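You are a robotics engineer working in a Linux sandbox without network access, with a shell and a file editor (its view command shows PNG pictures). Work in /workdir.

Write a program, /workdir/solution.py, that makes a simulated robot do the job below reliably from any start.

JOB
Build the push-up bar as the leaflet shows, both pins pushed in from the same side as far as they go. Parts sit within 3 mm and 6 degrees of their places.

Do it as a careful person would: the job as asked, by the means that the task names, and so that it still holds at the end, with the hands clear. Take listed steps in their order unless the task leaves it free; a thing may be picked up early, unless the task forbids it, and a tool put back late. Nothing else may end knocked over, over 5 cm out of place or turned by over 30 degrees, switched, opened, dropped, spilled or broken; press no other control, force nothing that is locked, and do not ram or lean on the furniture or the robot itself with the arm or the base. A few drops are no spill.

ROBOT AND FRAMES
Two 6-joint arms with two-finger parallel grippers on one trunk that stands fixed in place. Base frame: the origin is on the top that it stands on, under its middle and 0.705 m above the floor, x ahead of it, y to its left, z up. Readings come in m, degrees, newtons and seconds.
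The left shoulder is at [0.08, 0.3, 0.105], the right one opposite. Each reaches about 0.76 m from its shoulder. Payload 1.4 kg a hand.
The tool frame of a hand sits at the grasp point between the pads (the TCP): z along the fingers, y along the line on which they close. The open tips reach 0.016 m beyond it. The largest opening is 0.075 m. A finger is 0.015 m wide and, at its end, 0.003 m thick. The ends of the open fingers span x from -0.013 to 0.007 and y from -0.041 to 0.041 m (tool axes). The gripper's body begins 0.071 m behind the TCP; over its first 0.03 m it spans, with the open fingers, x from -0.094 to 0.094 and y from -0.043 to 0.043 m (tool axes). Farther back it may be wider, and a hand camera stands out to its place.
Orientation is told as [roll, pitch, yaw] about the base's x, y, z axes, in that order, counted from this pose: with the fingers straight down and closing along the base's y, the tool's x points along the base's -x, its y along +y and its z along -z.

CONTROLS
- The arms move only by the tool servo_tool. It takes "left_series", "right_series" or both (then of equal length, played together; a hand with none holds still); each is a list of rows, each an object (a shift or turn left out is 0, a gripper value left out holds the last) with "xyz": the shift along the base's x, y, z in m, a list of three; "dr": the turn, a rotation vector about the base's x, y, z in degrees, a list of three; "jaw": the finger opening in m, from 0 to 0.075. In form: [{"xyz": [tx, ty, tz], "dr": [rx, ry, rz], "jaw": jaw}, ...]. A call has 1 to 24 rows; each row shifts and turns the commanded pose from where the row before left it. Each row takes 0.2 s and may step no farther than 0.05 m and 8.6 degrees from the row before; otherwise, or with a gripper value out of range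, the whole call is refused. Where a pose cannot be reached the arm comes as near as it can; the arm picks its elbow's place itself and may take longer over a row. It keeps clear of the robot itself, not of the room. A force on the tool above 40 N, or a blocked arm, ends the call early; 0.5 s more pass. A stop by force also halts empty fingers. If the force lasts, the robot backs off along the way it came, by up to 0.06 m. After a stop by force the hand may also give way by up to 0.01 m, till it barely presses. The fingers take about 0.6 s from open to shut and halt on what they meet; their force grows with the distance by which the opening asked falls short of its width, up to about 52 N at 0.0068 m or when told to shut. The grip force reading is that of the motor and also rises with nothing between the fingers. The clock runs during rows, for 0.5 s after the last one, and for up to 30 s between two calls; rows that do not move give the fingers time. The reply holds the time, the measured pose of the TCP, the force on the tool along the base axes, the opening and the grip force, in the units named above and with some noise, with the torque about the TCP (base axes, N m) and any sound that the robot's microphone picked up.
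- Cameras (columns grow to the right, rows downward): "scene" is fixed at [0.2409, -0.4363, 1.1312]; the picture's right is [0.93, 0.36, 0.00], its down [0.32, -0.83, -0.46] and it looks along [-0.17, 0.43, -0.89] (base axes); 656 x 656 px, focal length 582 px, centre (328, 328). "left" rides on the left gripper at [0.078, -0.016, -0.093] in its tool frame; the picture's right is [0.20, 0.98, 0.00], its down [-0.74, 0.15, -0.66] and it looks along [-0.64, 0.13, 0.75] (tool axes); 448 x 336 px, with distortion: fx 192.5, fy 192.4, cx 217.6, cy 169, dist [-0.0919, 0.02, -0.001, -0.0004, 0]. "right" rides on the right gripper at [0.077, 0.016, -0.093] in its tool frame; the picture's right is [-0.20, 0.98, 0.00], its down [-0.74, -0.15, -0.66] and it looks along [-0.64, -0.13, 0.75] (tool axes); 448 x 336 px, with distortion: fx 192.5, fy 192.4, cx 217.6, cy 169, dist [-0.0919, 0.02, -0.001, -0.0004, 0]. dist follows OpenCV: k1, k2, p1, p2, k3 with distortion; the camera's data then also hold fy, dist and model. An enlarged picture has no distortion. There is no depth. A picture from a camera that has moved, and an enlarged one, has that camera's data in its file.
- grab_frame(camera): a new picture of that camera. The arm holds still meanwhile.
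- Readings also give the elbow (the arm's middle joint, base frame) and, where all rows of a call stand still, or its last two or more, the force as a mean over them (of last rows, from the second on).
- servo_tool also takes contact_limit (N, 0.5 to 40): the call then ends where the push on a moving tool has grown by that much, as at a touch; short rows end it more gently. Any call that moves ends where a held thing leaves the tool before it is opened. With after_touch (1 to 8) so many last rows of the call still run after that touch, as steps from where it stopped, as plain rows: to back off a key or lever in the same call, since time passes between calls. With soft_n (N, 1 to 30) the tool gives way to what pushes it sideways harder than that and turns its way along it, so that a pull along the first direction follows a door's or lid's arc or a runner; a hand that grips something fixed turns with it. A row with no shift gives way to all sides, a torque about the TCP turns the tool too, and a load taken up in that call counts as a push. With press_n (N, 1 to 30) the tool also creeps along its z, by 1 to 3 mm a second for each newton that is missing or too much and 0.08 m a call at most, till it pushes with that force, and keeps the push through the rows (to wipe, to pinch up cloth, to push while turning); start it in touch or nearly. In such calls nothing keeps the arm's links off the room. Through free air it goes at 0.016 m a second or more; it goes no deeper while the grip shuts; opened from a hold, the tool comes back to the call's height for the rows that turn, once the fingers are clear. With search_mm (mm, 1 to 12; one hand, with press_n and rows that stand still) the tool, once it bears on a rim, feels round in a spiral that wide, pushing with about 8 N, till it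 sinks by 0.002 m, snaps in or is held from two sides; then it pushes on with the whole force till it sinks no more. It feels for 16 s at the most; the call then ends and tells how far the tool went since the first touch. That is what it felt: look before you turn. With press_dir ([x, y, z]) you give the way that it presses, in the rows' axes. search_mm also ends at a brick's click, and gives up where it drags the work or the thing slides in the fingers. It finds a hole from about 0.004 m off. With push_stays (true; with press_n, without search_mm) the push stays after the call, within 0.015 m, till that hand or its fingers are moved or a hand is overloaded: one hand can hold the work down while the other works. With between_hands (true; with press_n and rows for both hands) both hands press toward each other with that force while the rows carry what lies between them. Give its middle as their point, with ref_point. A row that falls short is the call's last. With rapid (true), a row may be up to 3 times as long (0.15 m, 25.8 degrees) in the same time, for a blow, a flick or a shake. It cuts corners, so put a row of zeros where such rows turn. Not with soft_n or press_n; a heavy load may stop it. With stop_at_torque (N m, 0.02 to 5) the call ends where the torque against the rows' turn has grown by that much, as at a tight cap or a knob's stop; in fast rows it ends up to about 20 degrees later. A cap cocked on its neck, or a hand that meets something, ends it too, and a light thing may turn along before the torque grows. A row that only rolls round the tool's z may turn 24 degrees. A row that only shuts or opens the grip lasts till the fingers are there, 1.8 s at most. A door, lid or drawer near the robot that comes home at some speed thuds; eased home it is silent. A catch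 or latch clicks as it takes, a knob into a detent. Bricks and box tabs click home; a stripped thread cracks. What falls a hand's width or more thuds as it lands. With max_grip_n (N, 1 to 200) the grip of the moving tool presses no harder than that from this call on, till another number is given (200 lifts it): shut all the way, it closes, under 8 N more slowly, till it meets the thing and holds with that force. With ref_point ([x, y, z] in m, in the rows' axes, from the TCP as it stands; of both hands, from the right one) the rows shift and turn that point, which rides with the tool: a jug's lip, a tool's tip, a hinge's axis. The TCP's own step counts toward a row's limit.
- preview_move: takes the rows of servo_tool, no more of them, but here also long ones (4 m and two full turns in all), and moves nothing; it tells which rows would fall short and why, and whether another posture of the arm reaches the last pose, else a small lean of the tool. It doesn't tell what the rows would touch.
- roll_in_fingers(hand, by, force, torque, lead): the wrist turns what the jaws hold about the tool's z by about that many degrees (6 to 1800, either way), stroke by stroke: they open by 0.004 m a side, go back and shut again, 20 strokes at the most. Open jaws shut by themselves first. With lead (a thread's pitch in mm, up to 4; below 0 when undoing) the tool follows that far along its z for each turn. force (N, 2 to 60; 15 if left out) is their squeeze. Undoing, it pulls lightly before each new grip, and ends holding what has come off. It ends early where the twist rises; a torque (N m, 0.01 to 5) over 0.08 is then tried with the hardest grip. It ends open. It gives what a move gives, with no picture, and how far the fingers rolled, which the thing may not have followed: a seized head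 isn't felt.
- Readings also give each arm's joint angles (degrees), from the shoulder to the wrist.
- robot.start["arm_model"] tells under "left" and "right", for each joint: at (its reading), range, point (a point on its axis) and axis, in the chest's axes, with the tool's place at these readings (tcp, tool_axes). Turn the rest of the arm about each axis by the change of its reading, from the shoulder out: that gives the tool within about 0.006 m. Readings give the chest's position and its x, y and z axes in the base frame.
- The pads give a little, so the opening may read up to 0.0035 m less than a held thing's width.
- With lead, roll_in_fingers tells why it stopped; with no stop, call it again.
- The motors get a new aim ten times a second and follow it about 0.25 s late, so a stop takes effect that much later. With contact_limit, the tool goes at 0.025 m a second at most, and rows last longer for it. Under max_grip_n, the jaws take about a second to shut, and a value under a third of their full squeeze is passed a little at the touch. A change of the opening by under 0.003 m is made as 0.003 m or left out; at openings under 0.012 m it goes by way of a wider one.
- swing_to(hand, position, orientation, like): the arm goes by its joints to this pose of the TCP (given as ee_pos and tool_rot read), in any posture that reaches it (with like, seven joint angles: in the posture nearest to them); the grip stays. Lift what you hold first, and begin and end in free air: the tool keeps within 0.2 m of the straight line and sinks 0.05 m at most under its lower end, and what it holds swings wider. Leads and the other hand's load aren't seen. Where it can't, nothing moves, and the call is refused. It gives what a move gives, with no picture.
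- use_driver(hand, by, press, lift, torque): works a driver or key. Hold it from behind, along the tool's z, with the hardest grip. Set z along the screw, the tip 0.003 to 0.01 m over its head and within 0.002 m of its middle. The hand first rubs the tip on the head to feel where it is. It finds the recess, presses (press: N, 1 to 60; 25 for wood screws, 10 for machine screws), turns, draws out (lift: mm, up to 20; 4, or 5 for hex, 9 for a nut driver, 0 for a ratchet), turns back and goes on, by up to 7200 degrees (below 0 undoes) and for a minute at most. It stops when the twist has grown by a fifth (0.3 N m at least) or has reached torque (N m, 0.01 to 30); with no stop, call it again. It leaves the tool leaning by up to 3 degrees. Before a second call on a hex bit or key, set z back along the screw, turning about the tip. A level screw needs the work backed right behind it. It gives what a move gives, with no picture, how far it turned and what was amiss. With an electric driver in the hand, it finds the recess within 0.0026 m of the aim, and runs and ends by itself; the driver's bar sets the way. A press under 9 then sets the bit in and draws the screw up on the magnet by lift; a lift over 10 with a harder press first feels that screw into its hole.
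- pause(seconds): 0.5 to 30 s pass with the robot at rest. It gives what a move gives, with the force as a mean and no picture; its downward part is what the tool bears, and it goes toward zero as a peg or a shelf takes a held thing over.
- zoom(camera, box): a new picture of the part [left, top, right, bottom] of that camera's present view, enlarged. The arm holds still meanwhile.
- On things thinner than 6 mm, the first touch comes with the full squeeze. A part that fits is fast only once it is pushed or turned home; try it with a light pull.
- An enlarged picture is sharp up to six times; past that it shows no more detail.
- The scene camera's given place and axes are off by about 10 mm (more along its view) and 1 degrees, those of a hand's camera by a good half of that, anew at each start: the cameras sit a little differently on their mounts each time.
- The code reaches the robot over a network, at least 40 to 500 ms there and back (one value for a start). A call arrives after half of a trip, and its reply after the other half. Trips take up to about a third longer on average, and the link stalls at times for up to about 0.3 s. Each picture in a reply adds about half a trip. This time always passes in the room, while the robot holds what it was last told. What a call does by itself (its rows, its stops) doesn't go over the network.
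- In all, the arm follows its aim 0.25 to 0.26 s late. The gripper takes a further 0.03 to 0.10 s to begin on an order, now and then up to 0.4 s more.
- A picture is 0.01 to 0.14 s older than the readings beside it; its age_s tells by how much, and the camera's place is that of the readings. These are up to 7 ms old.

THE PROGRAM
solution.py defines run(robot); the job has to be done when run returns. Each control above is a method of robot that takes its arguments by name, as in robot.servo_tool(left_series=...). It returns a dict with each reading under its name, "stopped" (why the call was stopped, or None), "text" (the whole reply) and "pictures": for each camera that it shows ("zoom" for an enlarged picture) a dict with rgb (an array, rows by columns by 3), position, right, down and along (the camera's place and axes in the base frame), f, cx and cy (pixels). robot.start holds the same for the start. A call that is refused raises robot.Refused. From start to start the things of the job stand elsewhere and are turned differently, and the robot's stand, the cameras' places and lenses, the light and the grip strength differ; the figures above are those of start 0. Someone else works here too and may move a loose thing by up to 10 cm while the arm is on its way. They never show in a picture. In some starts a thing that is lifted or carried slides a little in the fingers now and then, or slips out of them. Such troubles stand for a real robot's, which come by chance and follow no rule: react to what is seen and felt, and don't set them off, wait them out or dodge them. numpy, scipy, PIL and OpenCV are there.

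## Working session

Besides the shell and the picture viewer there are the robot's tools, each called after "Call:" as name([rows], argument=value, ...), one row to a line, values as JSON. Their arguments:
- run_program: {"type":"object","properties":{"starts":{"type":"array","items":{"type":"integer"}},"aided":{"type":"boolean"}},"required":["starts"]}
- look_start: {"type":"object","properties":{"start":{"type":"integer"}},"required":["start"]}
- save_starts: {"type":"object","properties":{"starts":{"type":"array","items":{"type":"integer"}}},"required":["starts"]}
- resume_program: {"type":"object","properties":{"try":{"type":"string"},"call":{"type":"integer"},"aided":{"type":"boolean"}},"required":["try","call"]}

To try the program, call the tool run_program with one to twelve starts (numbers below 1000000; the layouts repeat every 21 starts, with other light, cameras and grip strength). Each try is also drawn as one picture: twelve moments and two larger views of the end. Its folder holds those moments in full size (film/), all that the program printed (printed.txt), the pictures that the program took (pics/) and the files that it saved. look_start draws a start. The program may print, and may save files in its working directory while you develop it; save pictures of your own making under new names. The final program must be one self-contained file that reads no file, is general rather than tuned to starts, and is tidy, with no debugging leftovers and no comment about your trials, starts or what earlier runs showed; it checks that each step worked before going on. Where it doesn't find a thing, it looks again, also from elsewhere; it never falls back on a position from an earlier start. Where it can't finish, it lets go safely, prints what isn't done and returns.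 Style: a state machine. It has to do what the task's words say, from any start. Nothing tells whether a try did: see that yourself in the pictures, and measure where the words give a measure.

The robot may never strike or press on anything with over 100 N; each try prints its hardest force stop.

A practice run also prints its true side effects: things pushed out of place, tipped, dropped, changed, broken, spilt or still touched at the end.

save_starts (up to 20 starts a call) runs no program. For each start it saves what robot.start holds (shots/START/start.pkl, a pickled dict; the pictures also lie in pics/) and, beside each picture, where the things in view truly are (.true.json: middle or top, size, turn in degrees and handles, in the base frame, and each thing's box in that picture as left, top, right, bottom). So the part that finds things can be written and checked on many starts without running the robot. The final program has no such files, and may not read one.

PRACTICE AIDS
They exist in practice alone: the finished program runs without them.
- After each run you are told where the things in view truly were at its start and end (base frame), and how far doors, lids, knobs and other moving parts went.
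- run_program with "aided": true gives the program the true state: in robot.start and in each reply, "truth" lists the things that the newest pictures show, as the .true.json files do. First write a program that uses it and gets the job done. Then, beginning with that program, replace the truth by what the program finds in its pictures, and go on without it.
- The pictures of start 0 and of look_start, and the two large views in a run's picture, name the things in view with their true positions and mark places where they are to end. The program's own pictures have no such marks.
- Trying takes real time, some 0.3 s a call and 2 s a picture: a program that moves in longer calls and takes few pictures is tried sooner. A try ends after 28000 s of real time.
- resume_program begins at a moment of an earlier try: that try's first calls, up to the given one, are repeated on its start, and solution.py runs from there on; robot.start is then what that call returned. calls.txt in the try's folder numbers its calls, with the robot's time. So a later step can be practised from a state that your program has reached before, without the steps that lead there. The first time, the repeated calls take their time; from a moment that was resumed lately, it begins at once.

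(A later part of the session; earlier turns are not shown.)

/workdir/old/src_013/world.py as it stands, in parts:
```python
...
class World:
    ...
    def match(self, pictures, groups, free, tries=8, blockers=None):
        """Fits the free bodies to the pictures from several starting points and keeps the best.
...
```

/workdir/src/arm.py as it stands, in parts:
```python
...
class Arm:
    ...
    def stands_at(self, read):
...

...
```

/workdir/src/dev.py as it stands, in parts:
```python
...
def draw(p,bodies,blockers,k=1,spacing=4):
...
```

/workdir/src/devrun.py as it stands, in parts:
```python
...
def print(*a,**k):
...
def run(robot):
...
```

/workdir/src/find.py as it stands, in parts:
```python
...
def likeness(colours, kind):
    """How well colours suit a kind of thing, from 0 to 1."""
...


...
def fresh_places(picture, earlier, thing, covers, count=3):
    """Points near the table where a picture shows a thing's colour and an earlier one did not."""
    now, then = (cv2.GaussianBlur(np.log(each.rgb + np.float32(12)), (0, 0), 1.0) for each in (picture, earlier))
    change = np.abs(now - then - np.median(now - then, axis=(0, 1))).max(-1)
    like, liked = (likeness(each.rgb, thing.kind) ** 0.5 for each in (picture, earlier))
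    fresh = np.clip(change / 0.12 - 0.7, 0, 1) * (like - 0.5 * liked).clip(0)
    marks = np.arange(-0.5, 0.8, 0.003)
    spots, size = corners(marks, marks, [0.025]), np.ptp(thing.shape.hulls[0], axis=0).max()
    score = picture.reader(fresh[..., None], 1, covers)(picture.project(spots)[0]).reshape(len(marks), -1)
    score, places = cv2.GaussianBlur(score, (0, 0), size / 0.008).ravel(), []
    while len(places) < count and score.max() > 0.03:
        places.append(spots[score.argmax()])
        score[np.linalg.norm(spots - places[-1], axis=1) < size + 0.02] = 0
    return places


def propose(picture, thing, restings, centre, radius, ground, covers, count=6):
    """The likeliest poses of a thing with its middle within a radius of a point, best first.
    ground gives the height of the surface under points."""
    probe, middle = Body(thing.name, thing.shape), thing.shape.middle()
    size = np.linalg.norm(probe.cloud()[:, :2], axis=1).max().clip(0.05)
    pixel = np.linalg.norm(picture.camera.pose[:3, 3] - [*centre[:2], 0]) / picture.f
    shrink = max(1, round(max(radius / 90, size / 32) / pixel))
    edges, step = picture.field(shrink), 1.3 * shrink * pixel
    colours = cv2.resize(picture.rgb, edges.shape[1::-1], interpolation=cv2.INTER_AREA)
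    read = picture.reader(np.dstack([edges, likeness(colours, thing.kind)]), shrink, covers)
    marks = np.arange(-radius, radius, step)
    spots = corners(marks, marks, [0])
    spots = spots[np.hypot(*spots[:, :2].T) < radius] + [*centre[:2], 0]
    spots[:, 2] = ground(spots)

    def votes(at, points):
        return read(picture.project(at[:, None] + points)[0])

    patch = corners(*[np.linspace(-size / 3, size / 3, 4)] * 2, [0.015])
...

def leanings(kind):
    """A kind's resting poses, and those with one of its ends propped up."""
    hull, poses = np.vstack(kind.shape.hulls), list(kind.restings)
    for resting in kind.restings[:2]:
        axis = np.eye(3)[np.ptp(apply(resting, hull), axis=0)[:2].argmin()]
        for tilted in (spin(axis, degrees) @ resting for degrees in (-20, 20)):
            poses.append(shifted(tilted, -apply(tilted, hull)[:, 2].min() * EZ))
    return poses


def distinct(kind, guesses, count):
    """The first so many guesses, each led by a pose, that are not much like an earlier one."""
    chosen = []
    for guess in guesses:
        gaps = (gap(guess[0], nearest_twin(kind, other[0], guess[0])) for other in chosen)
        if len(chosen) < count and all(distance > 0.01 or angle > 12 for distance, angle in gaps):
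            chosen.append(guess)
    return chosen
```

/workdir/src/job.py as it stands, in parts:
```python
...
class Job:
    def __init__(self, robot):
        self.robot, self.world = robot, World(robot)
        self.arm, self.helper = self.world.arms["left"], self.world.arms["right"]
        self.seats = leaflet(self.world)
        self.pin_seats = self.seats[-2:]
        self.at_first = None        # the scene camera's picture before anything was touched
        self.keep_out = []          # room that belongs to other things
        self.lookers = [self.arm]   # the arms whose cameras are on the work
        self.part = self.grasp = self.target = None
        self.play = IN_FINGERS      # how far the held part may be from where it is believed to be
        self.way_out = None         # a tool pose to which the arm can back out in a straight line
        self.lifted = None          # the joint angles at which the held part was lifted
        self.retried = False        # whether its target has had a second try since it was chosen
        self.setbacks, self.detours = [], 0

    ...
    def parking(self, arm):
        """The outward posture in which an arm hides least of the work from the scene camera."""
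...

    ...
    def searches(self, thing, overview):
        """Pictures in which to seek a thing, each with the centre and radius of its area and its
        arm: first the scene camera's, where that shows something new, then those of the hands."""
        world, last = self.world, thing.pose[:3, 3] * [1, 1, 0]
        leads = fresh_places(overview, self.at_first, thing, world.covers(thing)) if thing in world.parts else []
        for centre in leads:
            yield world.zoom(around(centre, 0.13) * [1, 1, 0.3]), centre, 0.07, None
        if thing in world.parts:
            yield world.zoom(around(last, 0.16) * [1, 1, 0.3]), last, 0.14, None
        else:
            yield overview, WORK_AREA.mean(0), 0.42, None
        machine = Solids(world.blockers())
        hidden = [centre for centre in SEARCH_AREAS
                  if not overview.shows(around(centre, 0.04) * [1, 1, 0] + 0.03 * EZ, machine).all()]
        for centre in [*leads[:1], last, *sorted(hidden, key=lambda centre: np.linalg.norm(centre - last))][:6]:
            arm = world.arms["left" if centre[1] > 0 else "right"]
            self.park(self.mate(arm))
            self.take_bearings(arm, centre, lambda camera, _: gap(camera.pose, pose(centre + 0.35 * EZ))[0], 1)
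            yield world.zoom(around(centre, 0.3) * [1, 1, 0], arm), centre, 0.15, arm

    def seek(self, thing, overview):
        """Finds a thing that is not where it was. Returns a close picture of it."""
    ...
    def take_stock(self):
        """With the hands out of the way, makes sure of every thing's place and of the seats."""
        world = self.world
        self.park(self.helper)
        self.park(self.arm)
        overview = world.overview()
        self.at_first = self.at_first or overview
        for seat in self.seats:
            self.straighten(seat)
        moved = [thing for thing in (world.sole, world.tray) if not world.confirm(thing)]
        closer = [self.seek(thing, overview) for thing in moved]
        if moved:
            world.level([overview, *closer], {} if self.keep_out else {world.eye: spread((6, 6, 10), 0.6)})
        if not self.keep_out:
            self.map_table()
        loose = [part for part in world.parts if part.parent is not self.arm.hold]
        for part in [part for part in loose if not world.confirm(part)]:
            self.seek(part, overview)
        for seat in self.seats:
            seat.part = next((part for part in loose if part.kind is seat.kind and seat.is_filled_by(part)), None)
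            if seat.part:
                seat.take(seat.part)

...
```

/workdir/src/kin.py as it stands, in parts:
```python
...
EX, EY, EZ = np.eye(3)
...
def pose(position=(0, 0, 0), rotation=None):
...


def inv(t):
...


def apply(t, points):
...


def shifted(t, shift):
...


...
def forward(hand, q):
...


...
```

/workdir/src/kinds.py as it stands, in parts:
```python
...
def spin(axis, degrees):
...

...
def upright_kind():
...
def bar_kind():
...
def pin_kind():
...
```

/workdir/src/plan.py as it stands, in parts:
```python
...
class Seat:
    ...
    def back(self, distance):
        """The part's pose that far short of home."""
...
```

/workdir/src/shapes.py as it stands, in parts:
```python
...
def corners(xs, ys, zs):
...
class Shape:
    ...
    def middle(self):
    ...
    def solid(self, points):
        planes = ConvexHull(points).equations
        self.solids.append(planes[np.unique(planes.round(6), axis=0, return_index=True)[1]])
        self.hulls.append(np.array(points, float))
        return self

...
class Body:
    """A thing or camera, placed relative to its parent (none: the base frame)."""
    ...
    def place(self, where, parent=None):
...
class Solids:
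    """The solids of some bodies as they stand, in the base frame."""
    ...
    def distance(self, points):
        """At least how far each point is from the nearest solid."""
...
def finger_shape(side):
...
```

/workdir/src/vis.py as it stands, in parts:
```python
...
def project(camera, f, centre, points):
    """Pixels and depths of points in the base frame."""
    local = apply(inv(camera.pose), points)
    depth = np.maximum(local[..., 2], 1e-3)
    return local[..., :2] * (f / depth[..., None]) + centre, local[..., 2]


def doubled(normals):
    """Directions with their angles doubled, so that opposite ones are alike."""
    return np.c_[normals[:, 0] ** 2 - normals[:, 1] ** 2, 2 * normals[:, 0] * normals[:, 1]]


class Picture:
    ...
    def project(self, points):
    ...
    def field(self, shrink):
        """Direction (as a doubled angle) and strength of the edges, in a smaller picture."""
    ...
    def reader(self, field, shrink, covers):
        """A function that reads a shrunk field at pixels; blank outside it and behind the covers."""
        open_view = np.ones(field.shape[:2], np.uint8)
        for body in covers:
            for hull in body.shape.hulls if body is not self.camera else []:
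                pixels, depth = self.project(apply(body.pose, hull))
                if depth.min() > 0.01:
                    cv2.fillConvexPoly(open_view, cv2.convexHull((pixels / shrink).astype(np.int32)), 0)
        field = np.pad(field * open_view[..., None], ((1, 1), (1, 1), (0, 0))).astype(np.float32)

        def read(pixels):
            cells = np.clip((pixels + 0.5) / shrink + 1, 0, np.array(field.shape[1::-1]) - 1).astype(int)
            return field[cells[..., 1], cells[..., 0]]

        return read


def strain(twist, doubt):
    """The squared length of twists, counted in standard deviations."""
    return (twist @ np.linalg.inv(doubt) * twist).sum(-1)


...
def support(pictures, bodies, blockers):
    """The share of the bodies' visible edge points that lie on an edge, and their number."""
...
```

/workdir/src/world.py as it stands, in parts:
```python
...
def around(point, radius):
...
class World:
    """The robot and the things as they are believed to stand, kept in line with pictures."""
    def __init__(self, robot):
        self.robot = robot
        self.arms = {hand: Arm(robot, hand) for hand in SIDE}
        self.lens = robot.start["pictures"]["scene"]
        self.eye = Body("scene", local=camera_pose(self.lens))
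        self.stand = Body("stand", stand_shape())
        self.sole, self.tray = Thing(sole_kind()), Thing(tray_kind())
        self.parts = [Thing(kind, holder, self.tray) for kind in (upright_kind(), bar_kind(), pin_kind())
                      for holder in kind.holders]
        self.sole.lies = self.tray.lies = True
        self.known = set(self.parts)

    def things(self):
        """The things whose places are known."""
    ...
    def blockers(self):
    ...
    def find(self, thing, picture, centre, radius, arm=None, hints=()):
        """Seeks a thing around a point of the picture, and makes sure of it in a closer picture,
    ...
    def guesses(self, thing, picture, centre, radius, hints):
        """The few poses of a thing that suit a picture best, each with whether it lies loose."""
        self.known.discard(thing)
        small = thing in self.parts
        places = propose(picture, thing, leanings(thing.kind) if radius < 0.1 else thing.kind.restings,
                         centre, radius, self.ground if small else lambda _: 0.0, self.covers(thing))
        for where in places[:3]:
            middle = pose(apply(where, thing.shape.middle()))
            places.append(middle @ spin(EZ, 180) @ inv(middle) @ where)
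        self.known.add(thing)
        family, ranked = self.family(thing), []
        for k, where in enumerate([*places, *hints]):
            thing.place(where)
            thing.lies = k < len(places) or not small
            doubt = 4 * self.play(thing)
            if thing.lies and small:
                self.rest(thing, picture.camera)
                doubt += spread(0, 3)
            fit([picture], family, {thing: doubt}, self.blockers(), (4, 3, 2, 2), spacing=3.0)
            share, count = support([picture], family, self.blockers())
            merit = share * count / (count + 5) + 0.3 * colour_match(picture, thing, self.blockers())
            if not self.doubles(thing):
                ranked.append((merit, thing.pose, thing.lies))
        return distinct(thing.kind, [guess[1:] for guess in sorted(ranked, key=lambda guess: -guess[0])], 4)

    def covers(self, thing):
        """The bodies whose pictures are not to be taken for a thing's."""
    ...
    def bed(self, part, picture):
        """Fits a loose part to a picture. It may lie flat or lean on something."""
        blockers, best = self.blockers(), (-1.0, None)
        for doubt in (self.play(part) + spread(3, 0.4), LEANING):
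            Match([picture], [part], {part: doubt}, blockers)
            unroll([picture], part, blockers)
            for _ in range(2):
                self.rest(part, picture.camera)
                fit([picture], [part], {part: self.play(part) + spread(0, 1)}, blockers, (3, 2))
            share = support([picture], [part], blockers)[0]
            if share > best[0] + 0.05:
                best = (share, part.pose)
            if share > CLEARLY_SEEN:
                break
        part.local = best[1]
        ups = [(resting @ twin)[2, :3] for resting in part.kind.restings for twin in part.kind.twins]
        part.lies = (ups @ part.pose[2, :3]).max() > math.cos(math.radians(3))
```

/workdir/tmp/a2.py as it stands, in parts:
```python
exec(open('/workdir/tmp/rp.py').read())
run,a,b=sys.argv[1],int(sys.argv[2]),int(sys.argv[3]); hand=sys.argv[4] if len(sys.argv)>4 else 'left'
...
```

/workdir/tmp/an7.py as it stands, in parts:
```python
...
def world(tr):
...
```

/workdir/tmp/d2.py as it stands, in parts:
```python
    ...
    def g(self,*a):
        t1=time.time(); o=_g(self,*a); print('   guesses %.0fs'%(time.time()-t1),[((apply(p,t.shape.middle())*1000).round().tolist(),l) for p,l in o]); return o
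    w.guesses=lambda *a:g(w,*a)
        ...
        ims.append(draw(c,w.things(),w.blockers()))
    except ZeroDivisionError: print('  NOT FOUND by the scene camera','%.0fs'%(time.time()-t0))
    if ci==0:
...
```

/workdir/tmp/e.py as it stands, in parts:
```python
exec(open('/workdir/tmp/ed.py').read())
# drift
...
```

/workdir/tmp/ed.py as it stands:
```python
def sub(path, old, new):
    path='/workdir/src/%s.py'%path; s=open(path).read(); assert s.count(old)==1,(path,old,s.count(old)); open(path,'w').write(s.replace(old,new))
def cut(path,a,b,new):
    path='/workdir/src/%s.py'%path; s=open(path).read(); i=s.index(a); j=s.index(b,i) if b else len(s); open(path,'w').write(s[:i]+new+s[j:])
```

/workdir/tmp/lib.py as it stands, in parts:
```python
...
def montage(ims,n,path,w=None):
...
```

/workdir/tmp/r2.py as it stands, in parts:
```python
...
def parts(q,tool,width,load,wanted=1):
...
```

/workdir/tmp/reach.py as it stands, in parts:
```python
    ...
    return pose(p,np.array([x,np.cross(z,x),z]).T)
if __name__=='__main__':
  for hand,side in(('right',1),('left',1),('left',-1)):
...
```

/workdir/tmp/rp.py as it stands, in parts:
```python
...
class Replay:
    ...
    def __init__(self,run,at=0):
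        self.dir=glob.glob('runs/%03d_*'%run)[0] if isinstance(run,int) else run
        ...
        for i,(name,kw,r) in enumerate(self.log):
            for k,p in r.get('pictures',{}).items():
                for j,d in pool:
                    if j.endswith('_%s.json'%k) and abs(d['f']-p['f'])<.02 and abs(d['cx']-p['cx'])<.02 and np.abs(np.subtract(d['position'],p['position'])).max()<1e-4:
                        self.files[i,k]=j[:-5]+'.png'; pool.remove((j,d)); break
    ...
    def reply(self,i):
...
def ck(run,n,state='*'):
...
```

View /workdir/tmp/m.jpg

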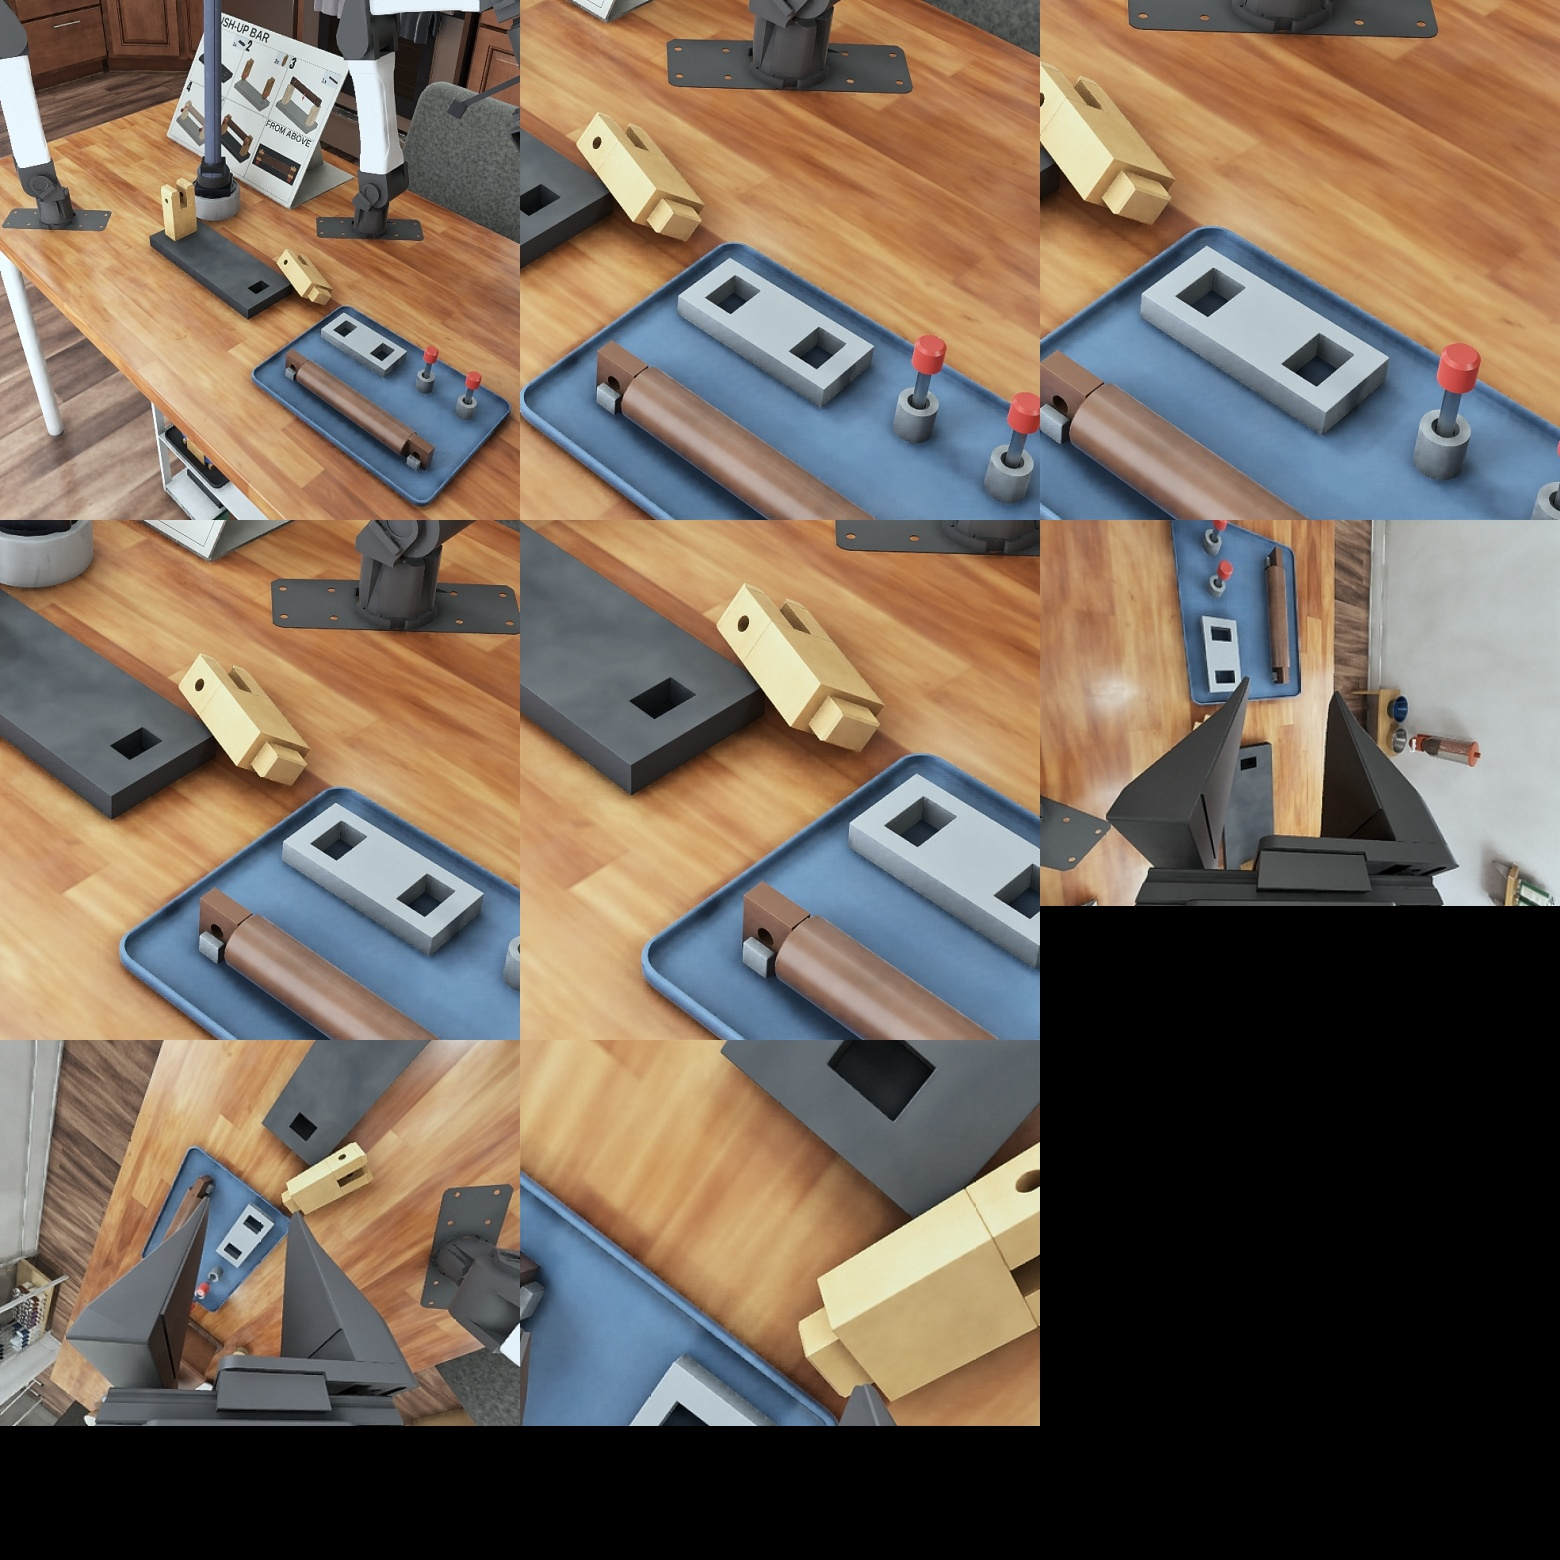

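```bash
cd /workdir; cat > tmp/d3.py <<'E'
"""offline finder on pictures of a run: d3.py run ckN first_call last_call [part index]"""
exec(open('/workdir/tmp/rp.py').read())
def setup(run,n,a,b):
    rb=Replay('runs/'+run); j=ck(run,n,'SURVEY'); w=j.world
    for t,nk in zip(w.parts,(upright_kind(),upright_kind(),bar_kind(),pin_kind(),pin_kind())): 
        t.kind.__dict__.update(nk.__dict__); t.shape=t.kind.shape
    for arm in w.arms.values(): arm.stands_at(forward(arm.hand,j.parking(arm)))
    pics={(i,k):Picture(rb.reply(i)['pictures'][k],w.eye) for (i,k) in rb.files if a<=i<=b and rb.log[i][2]['pictures'][k]['position'][2]>.8}
    over=next(p for (i,k),p in sorted(pics.items()) if k=='scene')
    pool=[p for (i,k),p in pics.items() if k=='zoom']
    def zoom(points,arm=None):
        assert arm is None
        def sc(p):
            px=p.project(points)[0]; return (((px>0)&(px<p.size)).all(1).mean().round(1),p.f)
        return max(pool,key=sc)
    w.zoom=zoom; j.park=lambda a:1/0
    tr=[o for i in range(a,b+1) for o in rb.log[i][2].get('truth',[])]
    return j,w,over,tr
def go(run,n,a,b,k=None,verbose=True):
    j,w,over,tr=setup(run,n,a,b); t=j.part if k is None else w.parts[k]; t0=time.time(); ims=[]
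    print(run,n,t.name,'truth',sorted({(tuple(o['centre']),o.get('yaw'),o.get('tilt')) for o in tr if t.name in o['name']}))
    leads=fresh_places(over,j.at_first,t,w.covers(t)); print('  leads',[(l*1000).round() for l in leads],'%.1fs'%(time.time()-t0))
    _g=World.guesses
    def g(self,*a):
        t1=time.time(); o=_g(self,*a)
        if verbose:
            print('   guesses %.0fs'%(time.time()-t1),[((apply(p,t.shape.middle())*1000).round().tolist(),l) for p,l in o])
            for p,l in o:
                t.place(p); ims.append(draw(a[1],[t],w.blockers()))
        return o
    w.guesses=lambda *a:g(w,*a)
    try:
        c=j.seek(t,over); print('  ->',(apply(t.pose,t.shape.middle())*1000).round(1),t.pose[2,:3],t.lies,support([c],[t],w.blockers()),'%.0fs'%(time.time()-t0))
        ims.append(draw(c,w.things(),w.blockers()))
    except ZeroDivisionError: print('  NOT FOUND by the scene camera','%.0fs'%(time.time()-t0))
    return ims
if __name__=='__main__':
    ims=go(sys.argv[1],*map(int,sys.argv[2:]))
    if ims: montage(ims[:16],4,'tmp/m.jpg',400)
E
python tmp/d3.py 025_start10 72 73 101; python - <<'E'
exec(open('/workdir/tmp/rp.py').read())
j=ck('025_start10',130,'SURVEY'); print(j.part.pose, j.part.lies)
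E
```

```text
[[ 0.25  0.36 -0.9   0.29]
 [-0.52 -0.73 -0.44  0.2 ]
 [-0.82  0.57  0.    0.03]
 [ 0.    0.    0.    1.  ]] FalseTraceback (most recent call last):
  File "/workdir/tmp/d3.py", line 38, in <module>
    ims=go(sys.argv[1],*map(int,sys.argv[2:]))
  File "/workdir/tmp/d3.py", line 20, in go
    j,w,over,tr=setup(run,n,a,b); t=j.part if k is None else w.parts[k]; t0=time.time(); ims=[]
                ~~~~~^^^^^^^^^^^
  File "/workdir/tmp/d3.py", line 9, in setup
    over=next(p for (i,k),p in sorted(pics.items()) if k=='scene')
StopIteration
```

View /workdir/tmp/m.jpg

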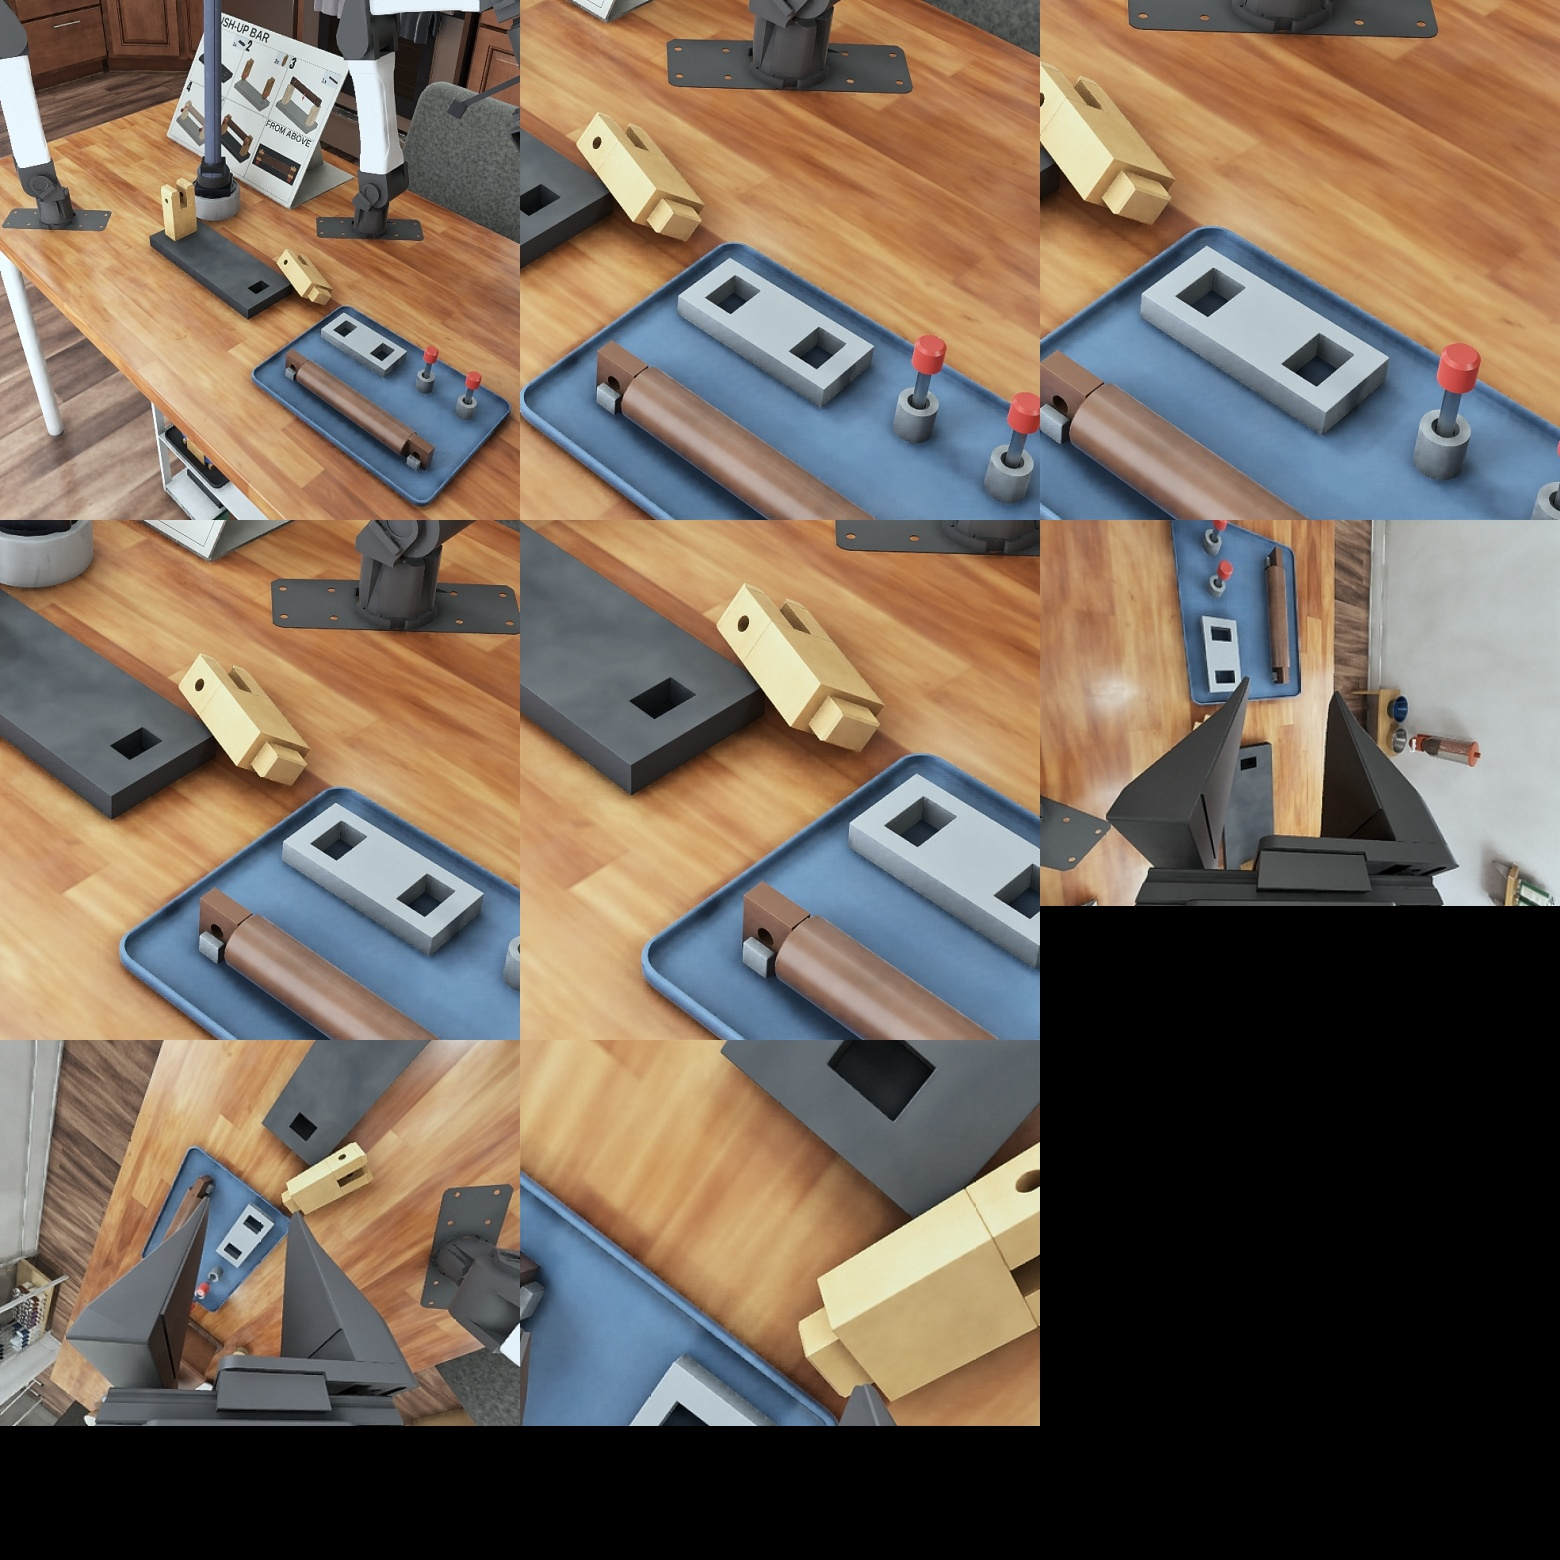

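```bash
cd /workdir; python - <<'E'
exec(open('tmp/ed.py').read())
sub('shapes','''        planes = ConvexHull(points).equations
        self.solids.append(planes[np.unique(planes.round(6), axis=0, return_index=True)[1]])
''','''        """The convex hull of some points. The faces of its bounding box blunt its sharp edges."""
        sides = np.vstack([np.eye(3), -np.eye(3)])
        planes = np.vstack([ConvexHull(points).equations, np.c_[sides, -(points @ sides.T).max(0)]])
        self.solids.append(planes[np.unique(planes.round(6) + 0.0, axis=0, return_index=True)[1]])
''')
E
python - <<'E'
exec(open('/workdir/tmp/rp.py').read())
rb=Replay('runs/025_start10'); print(rb.log[75][2]['pictures']['scene']['position'])
s=finger_shape(1); so=Solids([Body('f',s)]); print([len(p) for p in s.solids], so.distance(np.array([[0,0,0.2],[0,0.001,0.1],[0.1,0,0.1],[0,0.1,0.1]])))
E
sed -i "s/\['position'\]\[2\]>.8/['position'][2]>.6/" tmp/d3.py;  python tmp/d3.py 025_start10 72 73 101
```

```text
[1.11 0.14 0.73]
[10, 10, 10, 10, 7] [0.18 0.08 0.1  0.11]
025_start10 72 upright truth [((0.126, -0.048, 0.066), -135.0, 0), ((0.25, 0.178, 0.027), 116.0, 90)]
  leads [array([298., 262.,  25.]), array([277., 184.,  25.]), array([349., 325.,  25.])] 0.3s
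   guesses 22s [([370.0, 283.0, 48.0], True), ([285.0, 201.0, 37.0], True), ([339.0, 284.0, 41.0], True), ([246.0, 222.0, 29.0], True)]
   guesses 20s [([342.0, 165.0, 25.0], True), ([338.0, 162.0, 15.0], True), ([345.0, 166.0, 30.0], True), ([333.0, 163.0, 15.0], True)]
   guesses 23s [([359.0, 330.0, 29.0], True), ([376.0, 341.0, 33.0], True), ([372.0, 326.0, 38.0], True), ([375.0, 327.0, 36.0], True)]
   guesses 68s [([347.0, 169.0, 25.0], True), ([382.0, 129.0, 25.0], True), ([390.0, 87.0, 16.0], True), ([333.0, 163.0, 15.0], True)]
  NOT FOUND by the scene camera 209s
```

```bash
cd /workdir; cat > tmp/pr.py <<'E'
__name__='x'
exec(open('/workdir/tmp/d3.py').read())
import cProfile,pstats
j,w,over,tr=setup('025_start10',72,73,101); t=j.part
c=np.array([.277,.184,.025]); p=w.zoom(around(c,0.13)*[1,1,.3])
hints=[seat.back(0) for seat in j.seats if seat.kind is t.kind]+[w.tray.pose@h for h in t.kind.holders]
cProfile.run('w.find(t,p,c,0.07,None,hints)','tmp/prof')
pstats.Stats('tmp/prof').sort_stats('cumtime').print_stats(22)
E
python tmp/pr.py | cut -c1-150 | tail -32; nproc; uptime
```

```text
Tue Dec 29 09:25:32 2026    tmp/prof

         2995959 function calls (2987622 primitive calls) in 27.591 seconds

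   Ordered by: cumulative time
   List reduced from 309 to 22 due to restriction <22>

   ncalls  tottime  percall  cumtime  percall filename:lineno(function)
        1    0.000    0.000   27.591   27.591 {built-in method builtins.exec}
        1    0.000    0.000   27.590   27.590 <string>:1(<module>)
        1    0.000    0.000   27.590   27.590 <string>:1356(find)
        1    0.001    0.001   14.824   14.824 <string>:1379(guesses)
        1    0.086    0.086   14.279   14.279 <string>:919(propose)
        4    0.001    0.000   12.738    3.185 <string>:1424(bed)
     1537    2.372    0.002   12.592    0.008 <string>:934(votes)
        8    0.001    0.000   12.377    1.547 <string>:838(__init__)
       48    0.005    0.000   11.996    0.250 <string>:864(search)
       48    1.737    0.036   10.384    0.216 <string>:711(explore)
     6890    0.010    0.000    9.976    0.001 <string>:603(project)
     6890    5.309    0.001    9.967    0.001 <string>:581(project)
     2017    4.593    0.002    6.887    0.003 <string>:693(read)
    55717    6.152    0.000    6.171    0.000 <string>:64(apply)
       85    0.007    0.000    2.244    0.026 <string>:782(fit)
     3885    0.008    0.000    1.855    0.000 {method 'clip' of 'numpy.ndarray' objects}
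     1360    0.415    0.000    1.790    0.001 <string>:297(__init__)
      162    0.005    0.000    1.184    0.007 <string>:739(sample)
     1059    0.125    0.000    0.724    0.001 <string>:617(outline)


2
 09:25:32 up  2:11,  0 users,  load average: 0.68, 0.55, 0.46
```

```bash
cd /workdir; python - <<'E'
exec(open('tmp/ed.py').read())
cut('vis','''    local = apply(inv(camera.pose), points)
''','''

def doubled''','''    view, shape = inv(camera.pose), points.shape[:-1]
    local = view[:3, :3] @ points.reshape(-1, 3).T + view[:3, 3:]
    pixels = local[:2] * (f / np.maximum(local[2], 1e-3)) + np.reshape(centre, (-1, 1))
    return pixels.T.reshape(*shape, 2), local[2].reshape(shape)
''')
cut('vis','''        field = np.pad(field * open_view''','''

def strain''','''        field = (field * open_view[..., None]).astype(np.float32)

        def read(pixels):
            cells = np.ascontiguousarray(pixels, np.float32) / shrink + (0.5 / shrink - 0.5)
            values = cv2.remap(field, cells, None, cv2.INTER_NEAREST) if cells.size else np.zeros(0)
            return values.reshape(*cells.shape[:2], field.shape[2])

        return read

    def novelty(self, earlier):
        """For each pixel, how surely it differs from an earlier picture of the same camera, from 0 to 1."""
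        if earlier is None or earlier.camera is not self.camera:
            return np.ones(self.rgb.shape[:2], np.float32)
        scale = self.f / earlier.f
        warp = np.c_[scale * np.eye(2), self.centre - scale * earlier.centre]
        now, then = (cv2.GaussianBlur(np.log(rgb + np.float32(12)), (0, 0), scale)
                     for rgb in (self.rgb, cv2.warpAffine(earlier.rgb, warp, self.rgb.shape[1::-1])))
        change = np.abs(now - then - np.median(now - then, axis=(0, 1))).max(-1)
        return np.clip(change / 0.12 - 0.7, 0, 1)
''')
cut('find','''    now, then = (cv2.Gauss''','''    while len(places)''','''    like, liked = (likeness(each.rgb, thing.kind) ** 0.5 for each in (picture, earlier))
    read = picture.reader((picture.novelty(earlier) * (like - 0.5 * liked).clip(0))[..., None], 1, covers)
    marks = np.arange(-0.5, 0.8, 0.003)
    spots, size = corners(marks, marks, [0.025]), np.ptp(thing.shape.hulls[0], axis=0).max()
    score = read(picture.project(spots.reshape(len(marks), -1, 3))[0])
    score, places = cv2.GaussianBlur(score, (0, 0), size / 0.008).ravel(), []
''')
sub('find','''def propose(picture, thing, restings, centre, radius, ground, covers, count=6):
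    """The likeliest poses of a thing with its middle within a radius of a point, best first.
    ground gives the height of the surface under points."""''','''def propose(picture, thing, restings, centre, radius, ground, covers, earlier, count=6):
    """The likeliest poses of a thing with its middle within a radius of a point, best first.
    ground gives the height of the surface under points. What an earlier picture shows too counts little."""''')
sub('find','max(radius / 90, size','max(radius / 80, size')
sub('find','''    colours = cv2.resize(picture.rgb, edges.shape[1::-1], interpolation=cv2.INTER_AREA)
    read = picture.reader(np.dstack([edges, likeness(colours, thing.kind)]), shrink, covers)
''','''    colours, fresh = (cv2.resize(image, edges.shape[1::-1], interpolation=cv2.INTER_AREA)
                      for image in (picture.rgb, picture.novelty(earlier)))
    read = picture.reader(np.dstack([edges, likeness(colours, thing.kind) * (0.2 + 0.8 * fresh)]), shrink, covers)
''')
sub('world','''                         centre, radius, self.ground if small else lambda _: 0.0, self.covers(thing))''',
'''                         centre, radius, self.ground if small else lambda _: 0.0, self.covers(thing),
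                         self.at_first if small else None)''')
sub('world','''        self.known = set(self.parts)
''','''        self.known = set(self.parts)
        self.at_first = None        # the scene camera's picture before anything was touched
''')
sub('job','''        self.at_first = None        # the scene camera's picture before anything was touched
''','')
sub('job','fresh_places(overview, self.at_first,','fresh_places(overview, world.at_first,')
sub('job','''        self.at_first = self.at_first or overview
''','')
sub('job','''        for seat in self.seats:
            seat.part = next((part''','''        world.at_first = world.at_first or overview
        for seat in self.seats:
            seat.part = next((part''')
E
grep -n "at_first" src/*.py; sed -n '/def searches/,/def seek/p' src/job.py | head -12
```

```text
src/arm.py:13:        self.covariance = self.at_first = np.diag(np.concatenate(sizes))
src/arm.py:42:        self.covariance = 0.8 * self.covariance + 0.2 * self.at_first
src/job.py:249:        leads = fresh_places(overview, world.at_first, thing, world.covers(thing)) if thing in world.parts else []
src/job.py:298:        world.at_first = world.at_first or overview
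src/world.py:36:        self.at_first = None        # the scene camera's picture before anything was touched
src/world.py:192:                         self.at_first if small else None)
    def searches(self, thing, overview):
        """Pictures in which to seek a thing, each with the centre and radius of its area and its
        arm: first the scene camera's, where that shows something new, then those of the hands."""
        world, last = self.world, thing.pose[:3, 3] * [1, 1, 0]
        leads = fresh_places(overview, world.at_first, thing, world.covers(thing)) if thing in world.parts else []
        for centre in leads:
            yield world.zoom(around(centre, 0.13) * [1, 1, 0.3]), centre, 0.07, None
        if thing in world.parts:
            yield world.zoom(around(last, 0.16) * [1, 1, 0.3]), last, 0.14, None
        else:
            yield overview, WORK_AREA.mean(0), 0.42, None
        machine = Solids(world.blockers())
```

```bash
cd /workdir; python - <<'E'
exec(open('tmp/ed.py').read())
sub('find','''    like, liked = (likeness(each.rgb, thing.kind) ** 0.5 for each in (picture, earlier))
''','''    like, liked = (likeness(each.rgb, thing.kind) ** 0.5 if each else 0 for each in (picture, earlier))
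''')
cut('find','def leanings','def distinct','''def slant(kind, where, poses):
    """Degrees by which a pose is tilted from the nearest of some poses, whatever their turns about z."""
    ups = [(other @ twin)[2, :3] for other in poses for twin in kind.twins]
    return math.degrees(math.acos(np.clip((ups @ where[2, :3]).max(), -1, 1)))


def leanings(kind):
    """A kind's resting poses, and those with one of its ends or sides propped up."""
    hull, poses = np.vstack(kind.shape.hulls), list(kind.restings)
    for resting in kind.restings[:2]:
        across, along = np.eye(3)[np.ptp(apply(resting, hull), axis=0)[:2].argsort()]
        for axis, degrees in ((across, -20), (across, 20), (along, -30), (along, 30)):
            tilted = spin(axis, degrees) @ resting
            if slant(kind, tilted, poses) > 16:
                poses.append(shifted(tilted, -apply(tilted, hull)[:, 2].min() * EZ))
    return poses


''')
cut('world','''        ups = [(resting @ twin)''',None,'''        part.lies = slant(part.kind, part.pose, part.kind.restings) < 3
''')
s=open('tmp/d3.py').read().replace("    w.zoom=zoom;","    w.at_first=j.__dict__.get('at_first') or w.at_first\n    w.zoom=zoom;").replace('over,j.at_first','over,w.at_first')
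open('tmp/d3.py','w').write(s)
E
python tmp/d3.py 025_start10 72 73 101
cat > tmp/d4.py <<'E'
"""all finder cases of a run: d4.py 025 k n"""
import re
_a=__import__('sys').argv; __name__='x'
exec(open('/workdir/tmp/d3.py').read())
cases=[]
for d in sorted(glob.glob('runs/%s*'%_a[1])):
    L=open(d+'/dev.txt').read().split('\n'); cur=None
    for l in L:
        if m:=re.match(r'([A-Z_]+) #(\d+)',l):
            cur=[d[5:],int(m[2]),None,None,[]] if m[1]=='SURVEY' else None
            if cur: cases.append(cur)
        elif cur and (m:=re.match(r'\s+find#(\d+) (upright|grip bar|pin|tray|sole) scene.*-> (.*)',l)):
            if m[2] in('tray','sole'): cur[3]='skip'
            elif cur[3] in (None,m[2]): cur[2]=int(m[1]); cur[3]=m[2]; cur[4].append(m[3][:4]+m[3][-9:])
cases=[c for c in cases if c[2] and c[3]!='skip']
for i,(run,n,last,name,old) in enumerate(cases):
    if (i%int(_a[3])!=int(_a[2])) if _a[2].isdigit() else str(i) not in _a[3:]: continue
    j,w,over,tr=setup(run,n,n+1,last); t=j.part
    if t.name!=name: print(i,run,n,'other part',name); continue
    t0=time.time(); k=[0]; _f=w.find
    def f(*a): k[0]+=1; return _f(*a)
    w.find=f
    try:
        c=j.seek(t,over); mid=apply(t.pose,t.shape.middle()); e=min((mid-o['centre'] for o in tr if t.name in o['name']),key=np.linalg.norm)
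        res='err %s sup %.2f'%((e*1000).round(),support([c],[t],w.blockers())[0]); cv2.imwrite('tmp/c%02d.jpg'%i,draw(c,w.things(),w.blockers()))
    except ZeroDivisionError: res='NOT FOUND %s'%sorted({tuple(o['centre']) for o in tr if t.name in o['name']})
    print(i,run,n,name,res,'finds',k[0],'%.0fs'%(time.time()-t0),'| was',old,flush=True)
E
(OMP_NUM_THREADS=1 python tmp/d4.py 025 0 2 > tmp/d4_0.txt 2>&1 &) ; OMP_NUM_THREADS=1 timeout 500 python tmp/d4.py 025 1 2 > tmp/d4_1.txt 2>&1; sort -n tmp/d4_?.txt | cut -c1-220
```

```text
025_start10 72 upright truth [((0.126, -0.048, 0.066), -135.0, 0), ((0.25, 0.178, 0.027), 116.0, 90)]
  leads [array([298., 262.,  25.]), array([277., 184.,  25.]), array([349., 325.,  25.])] 0.3s
   guesses 19s [([324.0, 300.0, 25.0], True), ([304.0, 242.0, 25.0], True), ([297.0, 243.0, 25.0], True), ([340.0, 287.0, 29.0], True)]
   guesses 9s [([248.0, 177.0, 26.0], True), ([304.0, 242.0, 26.0], True), ([304.0, 238.0, 38.0], True), ([290.0, 248.0, 37.0], True)]
  -> [250.  178.1  26.5] [ 0.82 -0.57  0.  ] False (np.float64(0.8462776584162687), 295) 47s
0 025_start0 37 upright err [ 1. -0.  1.] sup 0.94 finds 1 26s | was ['(256 0.94 31s']
1 025_start0 210 grip bar err [-0.  1. -0.] sup 0.95 finds 1 2s | was ['(459) 0.95 5s']
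2 025_start0 298 pin err [-0.  1. -1.] sup 0.66 finds 1 7s | was ['(283 0.64 13s']
3 025_start0 429 pin err [ 0. -0.  1.] sup 0.72 finds 2 18s | was ['NoneNone 22s', '(293 0.72 14s']
4 025_start10 72 upright err [ 0.  0. -0.] sup 0.85 finds 2 33s | was ['NoneNone 34s', 'NoneNone 35s', 'NoneNone 31s', 'NoneNone 71s']
5 025_start11 37 upright err [-2. -6.  5.] sup 0.81 finds 1 25s | was ['(304 0.88 27s']
6 025_start11 64 upright err [ 0. -1. -0.] sup 0.77 finds 1 28s | was ['(245 0.79 54s']
7 025_start11 95 upright err [ 0. -2.  0.] sup 0.87 finds 1 17s | was ['(297 0.87 31s']
8 025_start11 123 upright err [-0. -1.  0.] sup 0.85 finds 1 20s | was ['(288 0.85 45s']
9 025_start11 219 grip bar err [ 1.  1. -3.] sup 0.89 finds 1 4s | was ['(453) 0.88 9s']
10 025_start11 307 pin err [ 1. -1.  1.] sup 0.72 finds 1 6s | was ['(418 0.74 11s']
11 025_start11 335 pin err [ 1. -1.  0.] sup 0.86 finds 1 2s | was ['(398) 0.86 3s']
12 025_start11 360 pin err [ 0. -2. -0.] sup 0.71 finds 1 6s | was ['(329 0.77 12s']
13 025_start11 468 pin err [ 16.  23. -11.] sup 0.60 finds 1 8s | was ['(528 0.57 16s']
14 025_start11 498 pin err [ 30.  41. -16.] sup 0.58 finds 1 9s | was ['(510 0.62 12s']
15 025_start12 67 upright err [0. 1. 0.] sup 0.89 finds 1 13s | was ['(250 0.89 21s']
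16 025_start12 148 grip bar err [-1.  1. -0.] sup 0.94 finds 1 2s | was ['(436) 0.94 6s']
17 025_start12 244 pin err [0. 1. 0.] sup 0.78 finds 1 5s | was ['(201 0.78 11s']
18 025_start12 305 pin err [0. 1. 0.] sup 0.86 finds 1 3s | was ['(191) 0.83 9s']
19 025_start13 142 grip bar err [ 0. -1.  6.] sup 0.94 finds 3 31s | was ['NoneNone 29s', 'NoneNone 32s', '(258) 0.94 9s']
20 025_start13 322 pin err [-0.  1.  1.] sup 0.95 finds 1 2s | was ['(445) 0.98 3s']
21 025_start13 422 pin NOT FOUND [(0.138, -0.184, 0.101), (0.953, -0.347, -0.698)] finds 4 22s | was ['NoneNone 6s', 'NoneNone 6s', 'NoneNone 7s', 'NoneNone 14s']
22 025_start2 64 upright err [-0. -0.  0.] sup 0.89 finds 1 16s | was ['(292 0.89 35s']
23 025_start2 146 grip bar err [ 0.  0. -0.] sup 0.94 finds 1 3s | was ['(469) 0.93 5s']
24 025_start2 230 pin err [1. 0. 0.] sup 0.79 finds 1 5s | was ['(480 0.85 11s']
25 025_start3 44 upright err [ 0. -0.  0.] sup 0.90 finds 1 10s | was ['(211 0.90 34s']
26 025_start3 155 grip bar NOT FOUND [(0.645, -0.782, -0.687)] finds 2 32s | was ['NoneNone 28s', 'NoneNone 28s']
27 025_start3 226 grip bar NOT FOUND [(0.645, -0.782, -0.687)] finds 2 28s | was ['NoneNone 22s', 'NoneNone 20s']
28 025_start4 37 upright err [ 4.  7. -8.] sup 0.76 finds 1 23s | was ['(352 0.76 31s']
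29 025_start4 163 other part upright
30 025_start4 339 pin err [-5. 17. 17.] sup 0.79 finds 1 7s | was ['(492 0.72 13s']
31 025_start6 34 upright err [1. 0. 0.] sup 0.91 finds 1 24s | was ['(247 0.91 28s']
32 025_start6 150 grip bar err [-0.  1.  0.] sup 0.92 finds 1 3s | was ['(288) 0.92 6s']
33 025_start6 243 pin err [ 0.  0. -0.] sup 0.73 finds 1 6s | was ['(501 0.73 14s']
34 025_start6 361 pin err [0. 0. 0.] sup 0.76 finds 1 6s | was ['(491 0.80 12s']
35 025_start7 84 upright err [-1.  2.  0.] sup 0.88 finds 1 6s | was ['(291 0.88 12s']
36 025_start7 172 grip bar err [-0.  2.  0.] sup 0.91 finds 1 2s | was ['(347) 0.91 4s']
37 025_start7 268 pin err [-1.  1.  0.] sup 0.84 finds 1 7s | was ['(305 0.84 15s']
38 025_start7 358 pin err [-2.  2.  0.] sup 0.93 finds 1 2s | was ['(523) 0.93 2s']
39 025_start8 124 grip bar err [-0. -0.  1.] sup 0.92 finds 1 2s | was ['(552) 0.92 5s']
41 025_start8 265 pin err [ 0. -1.  0.] sup 0.85 finds 1 6s | was ['(559 0.85 11s']
```

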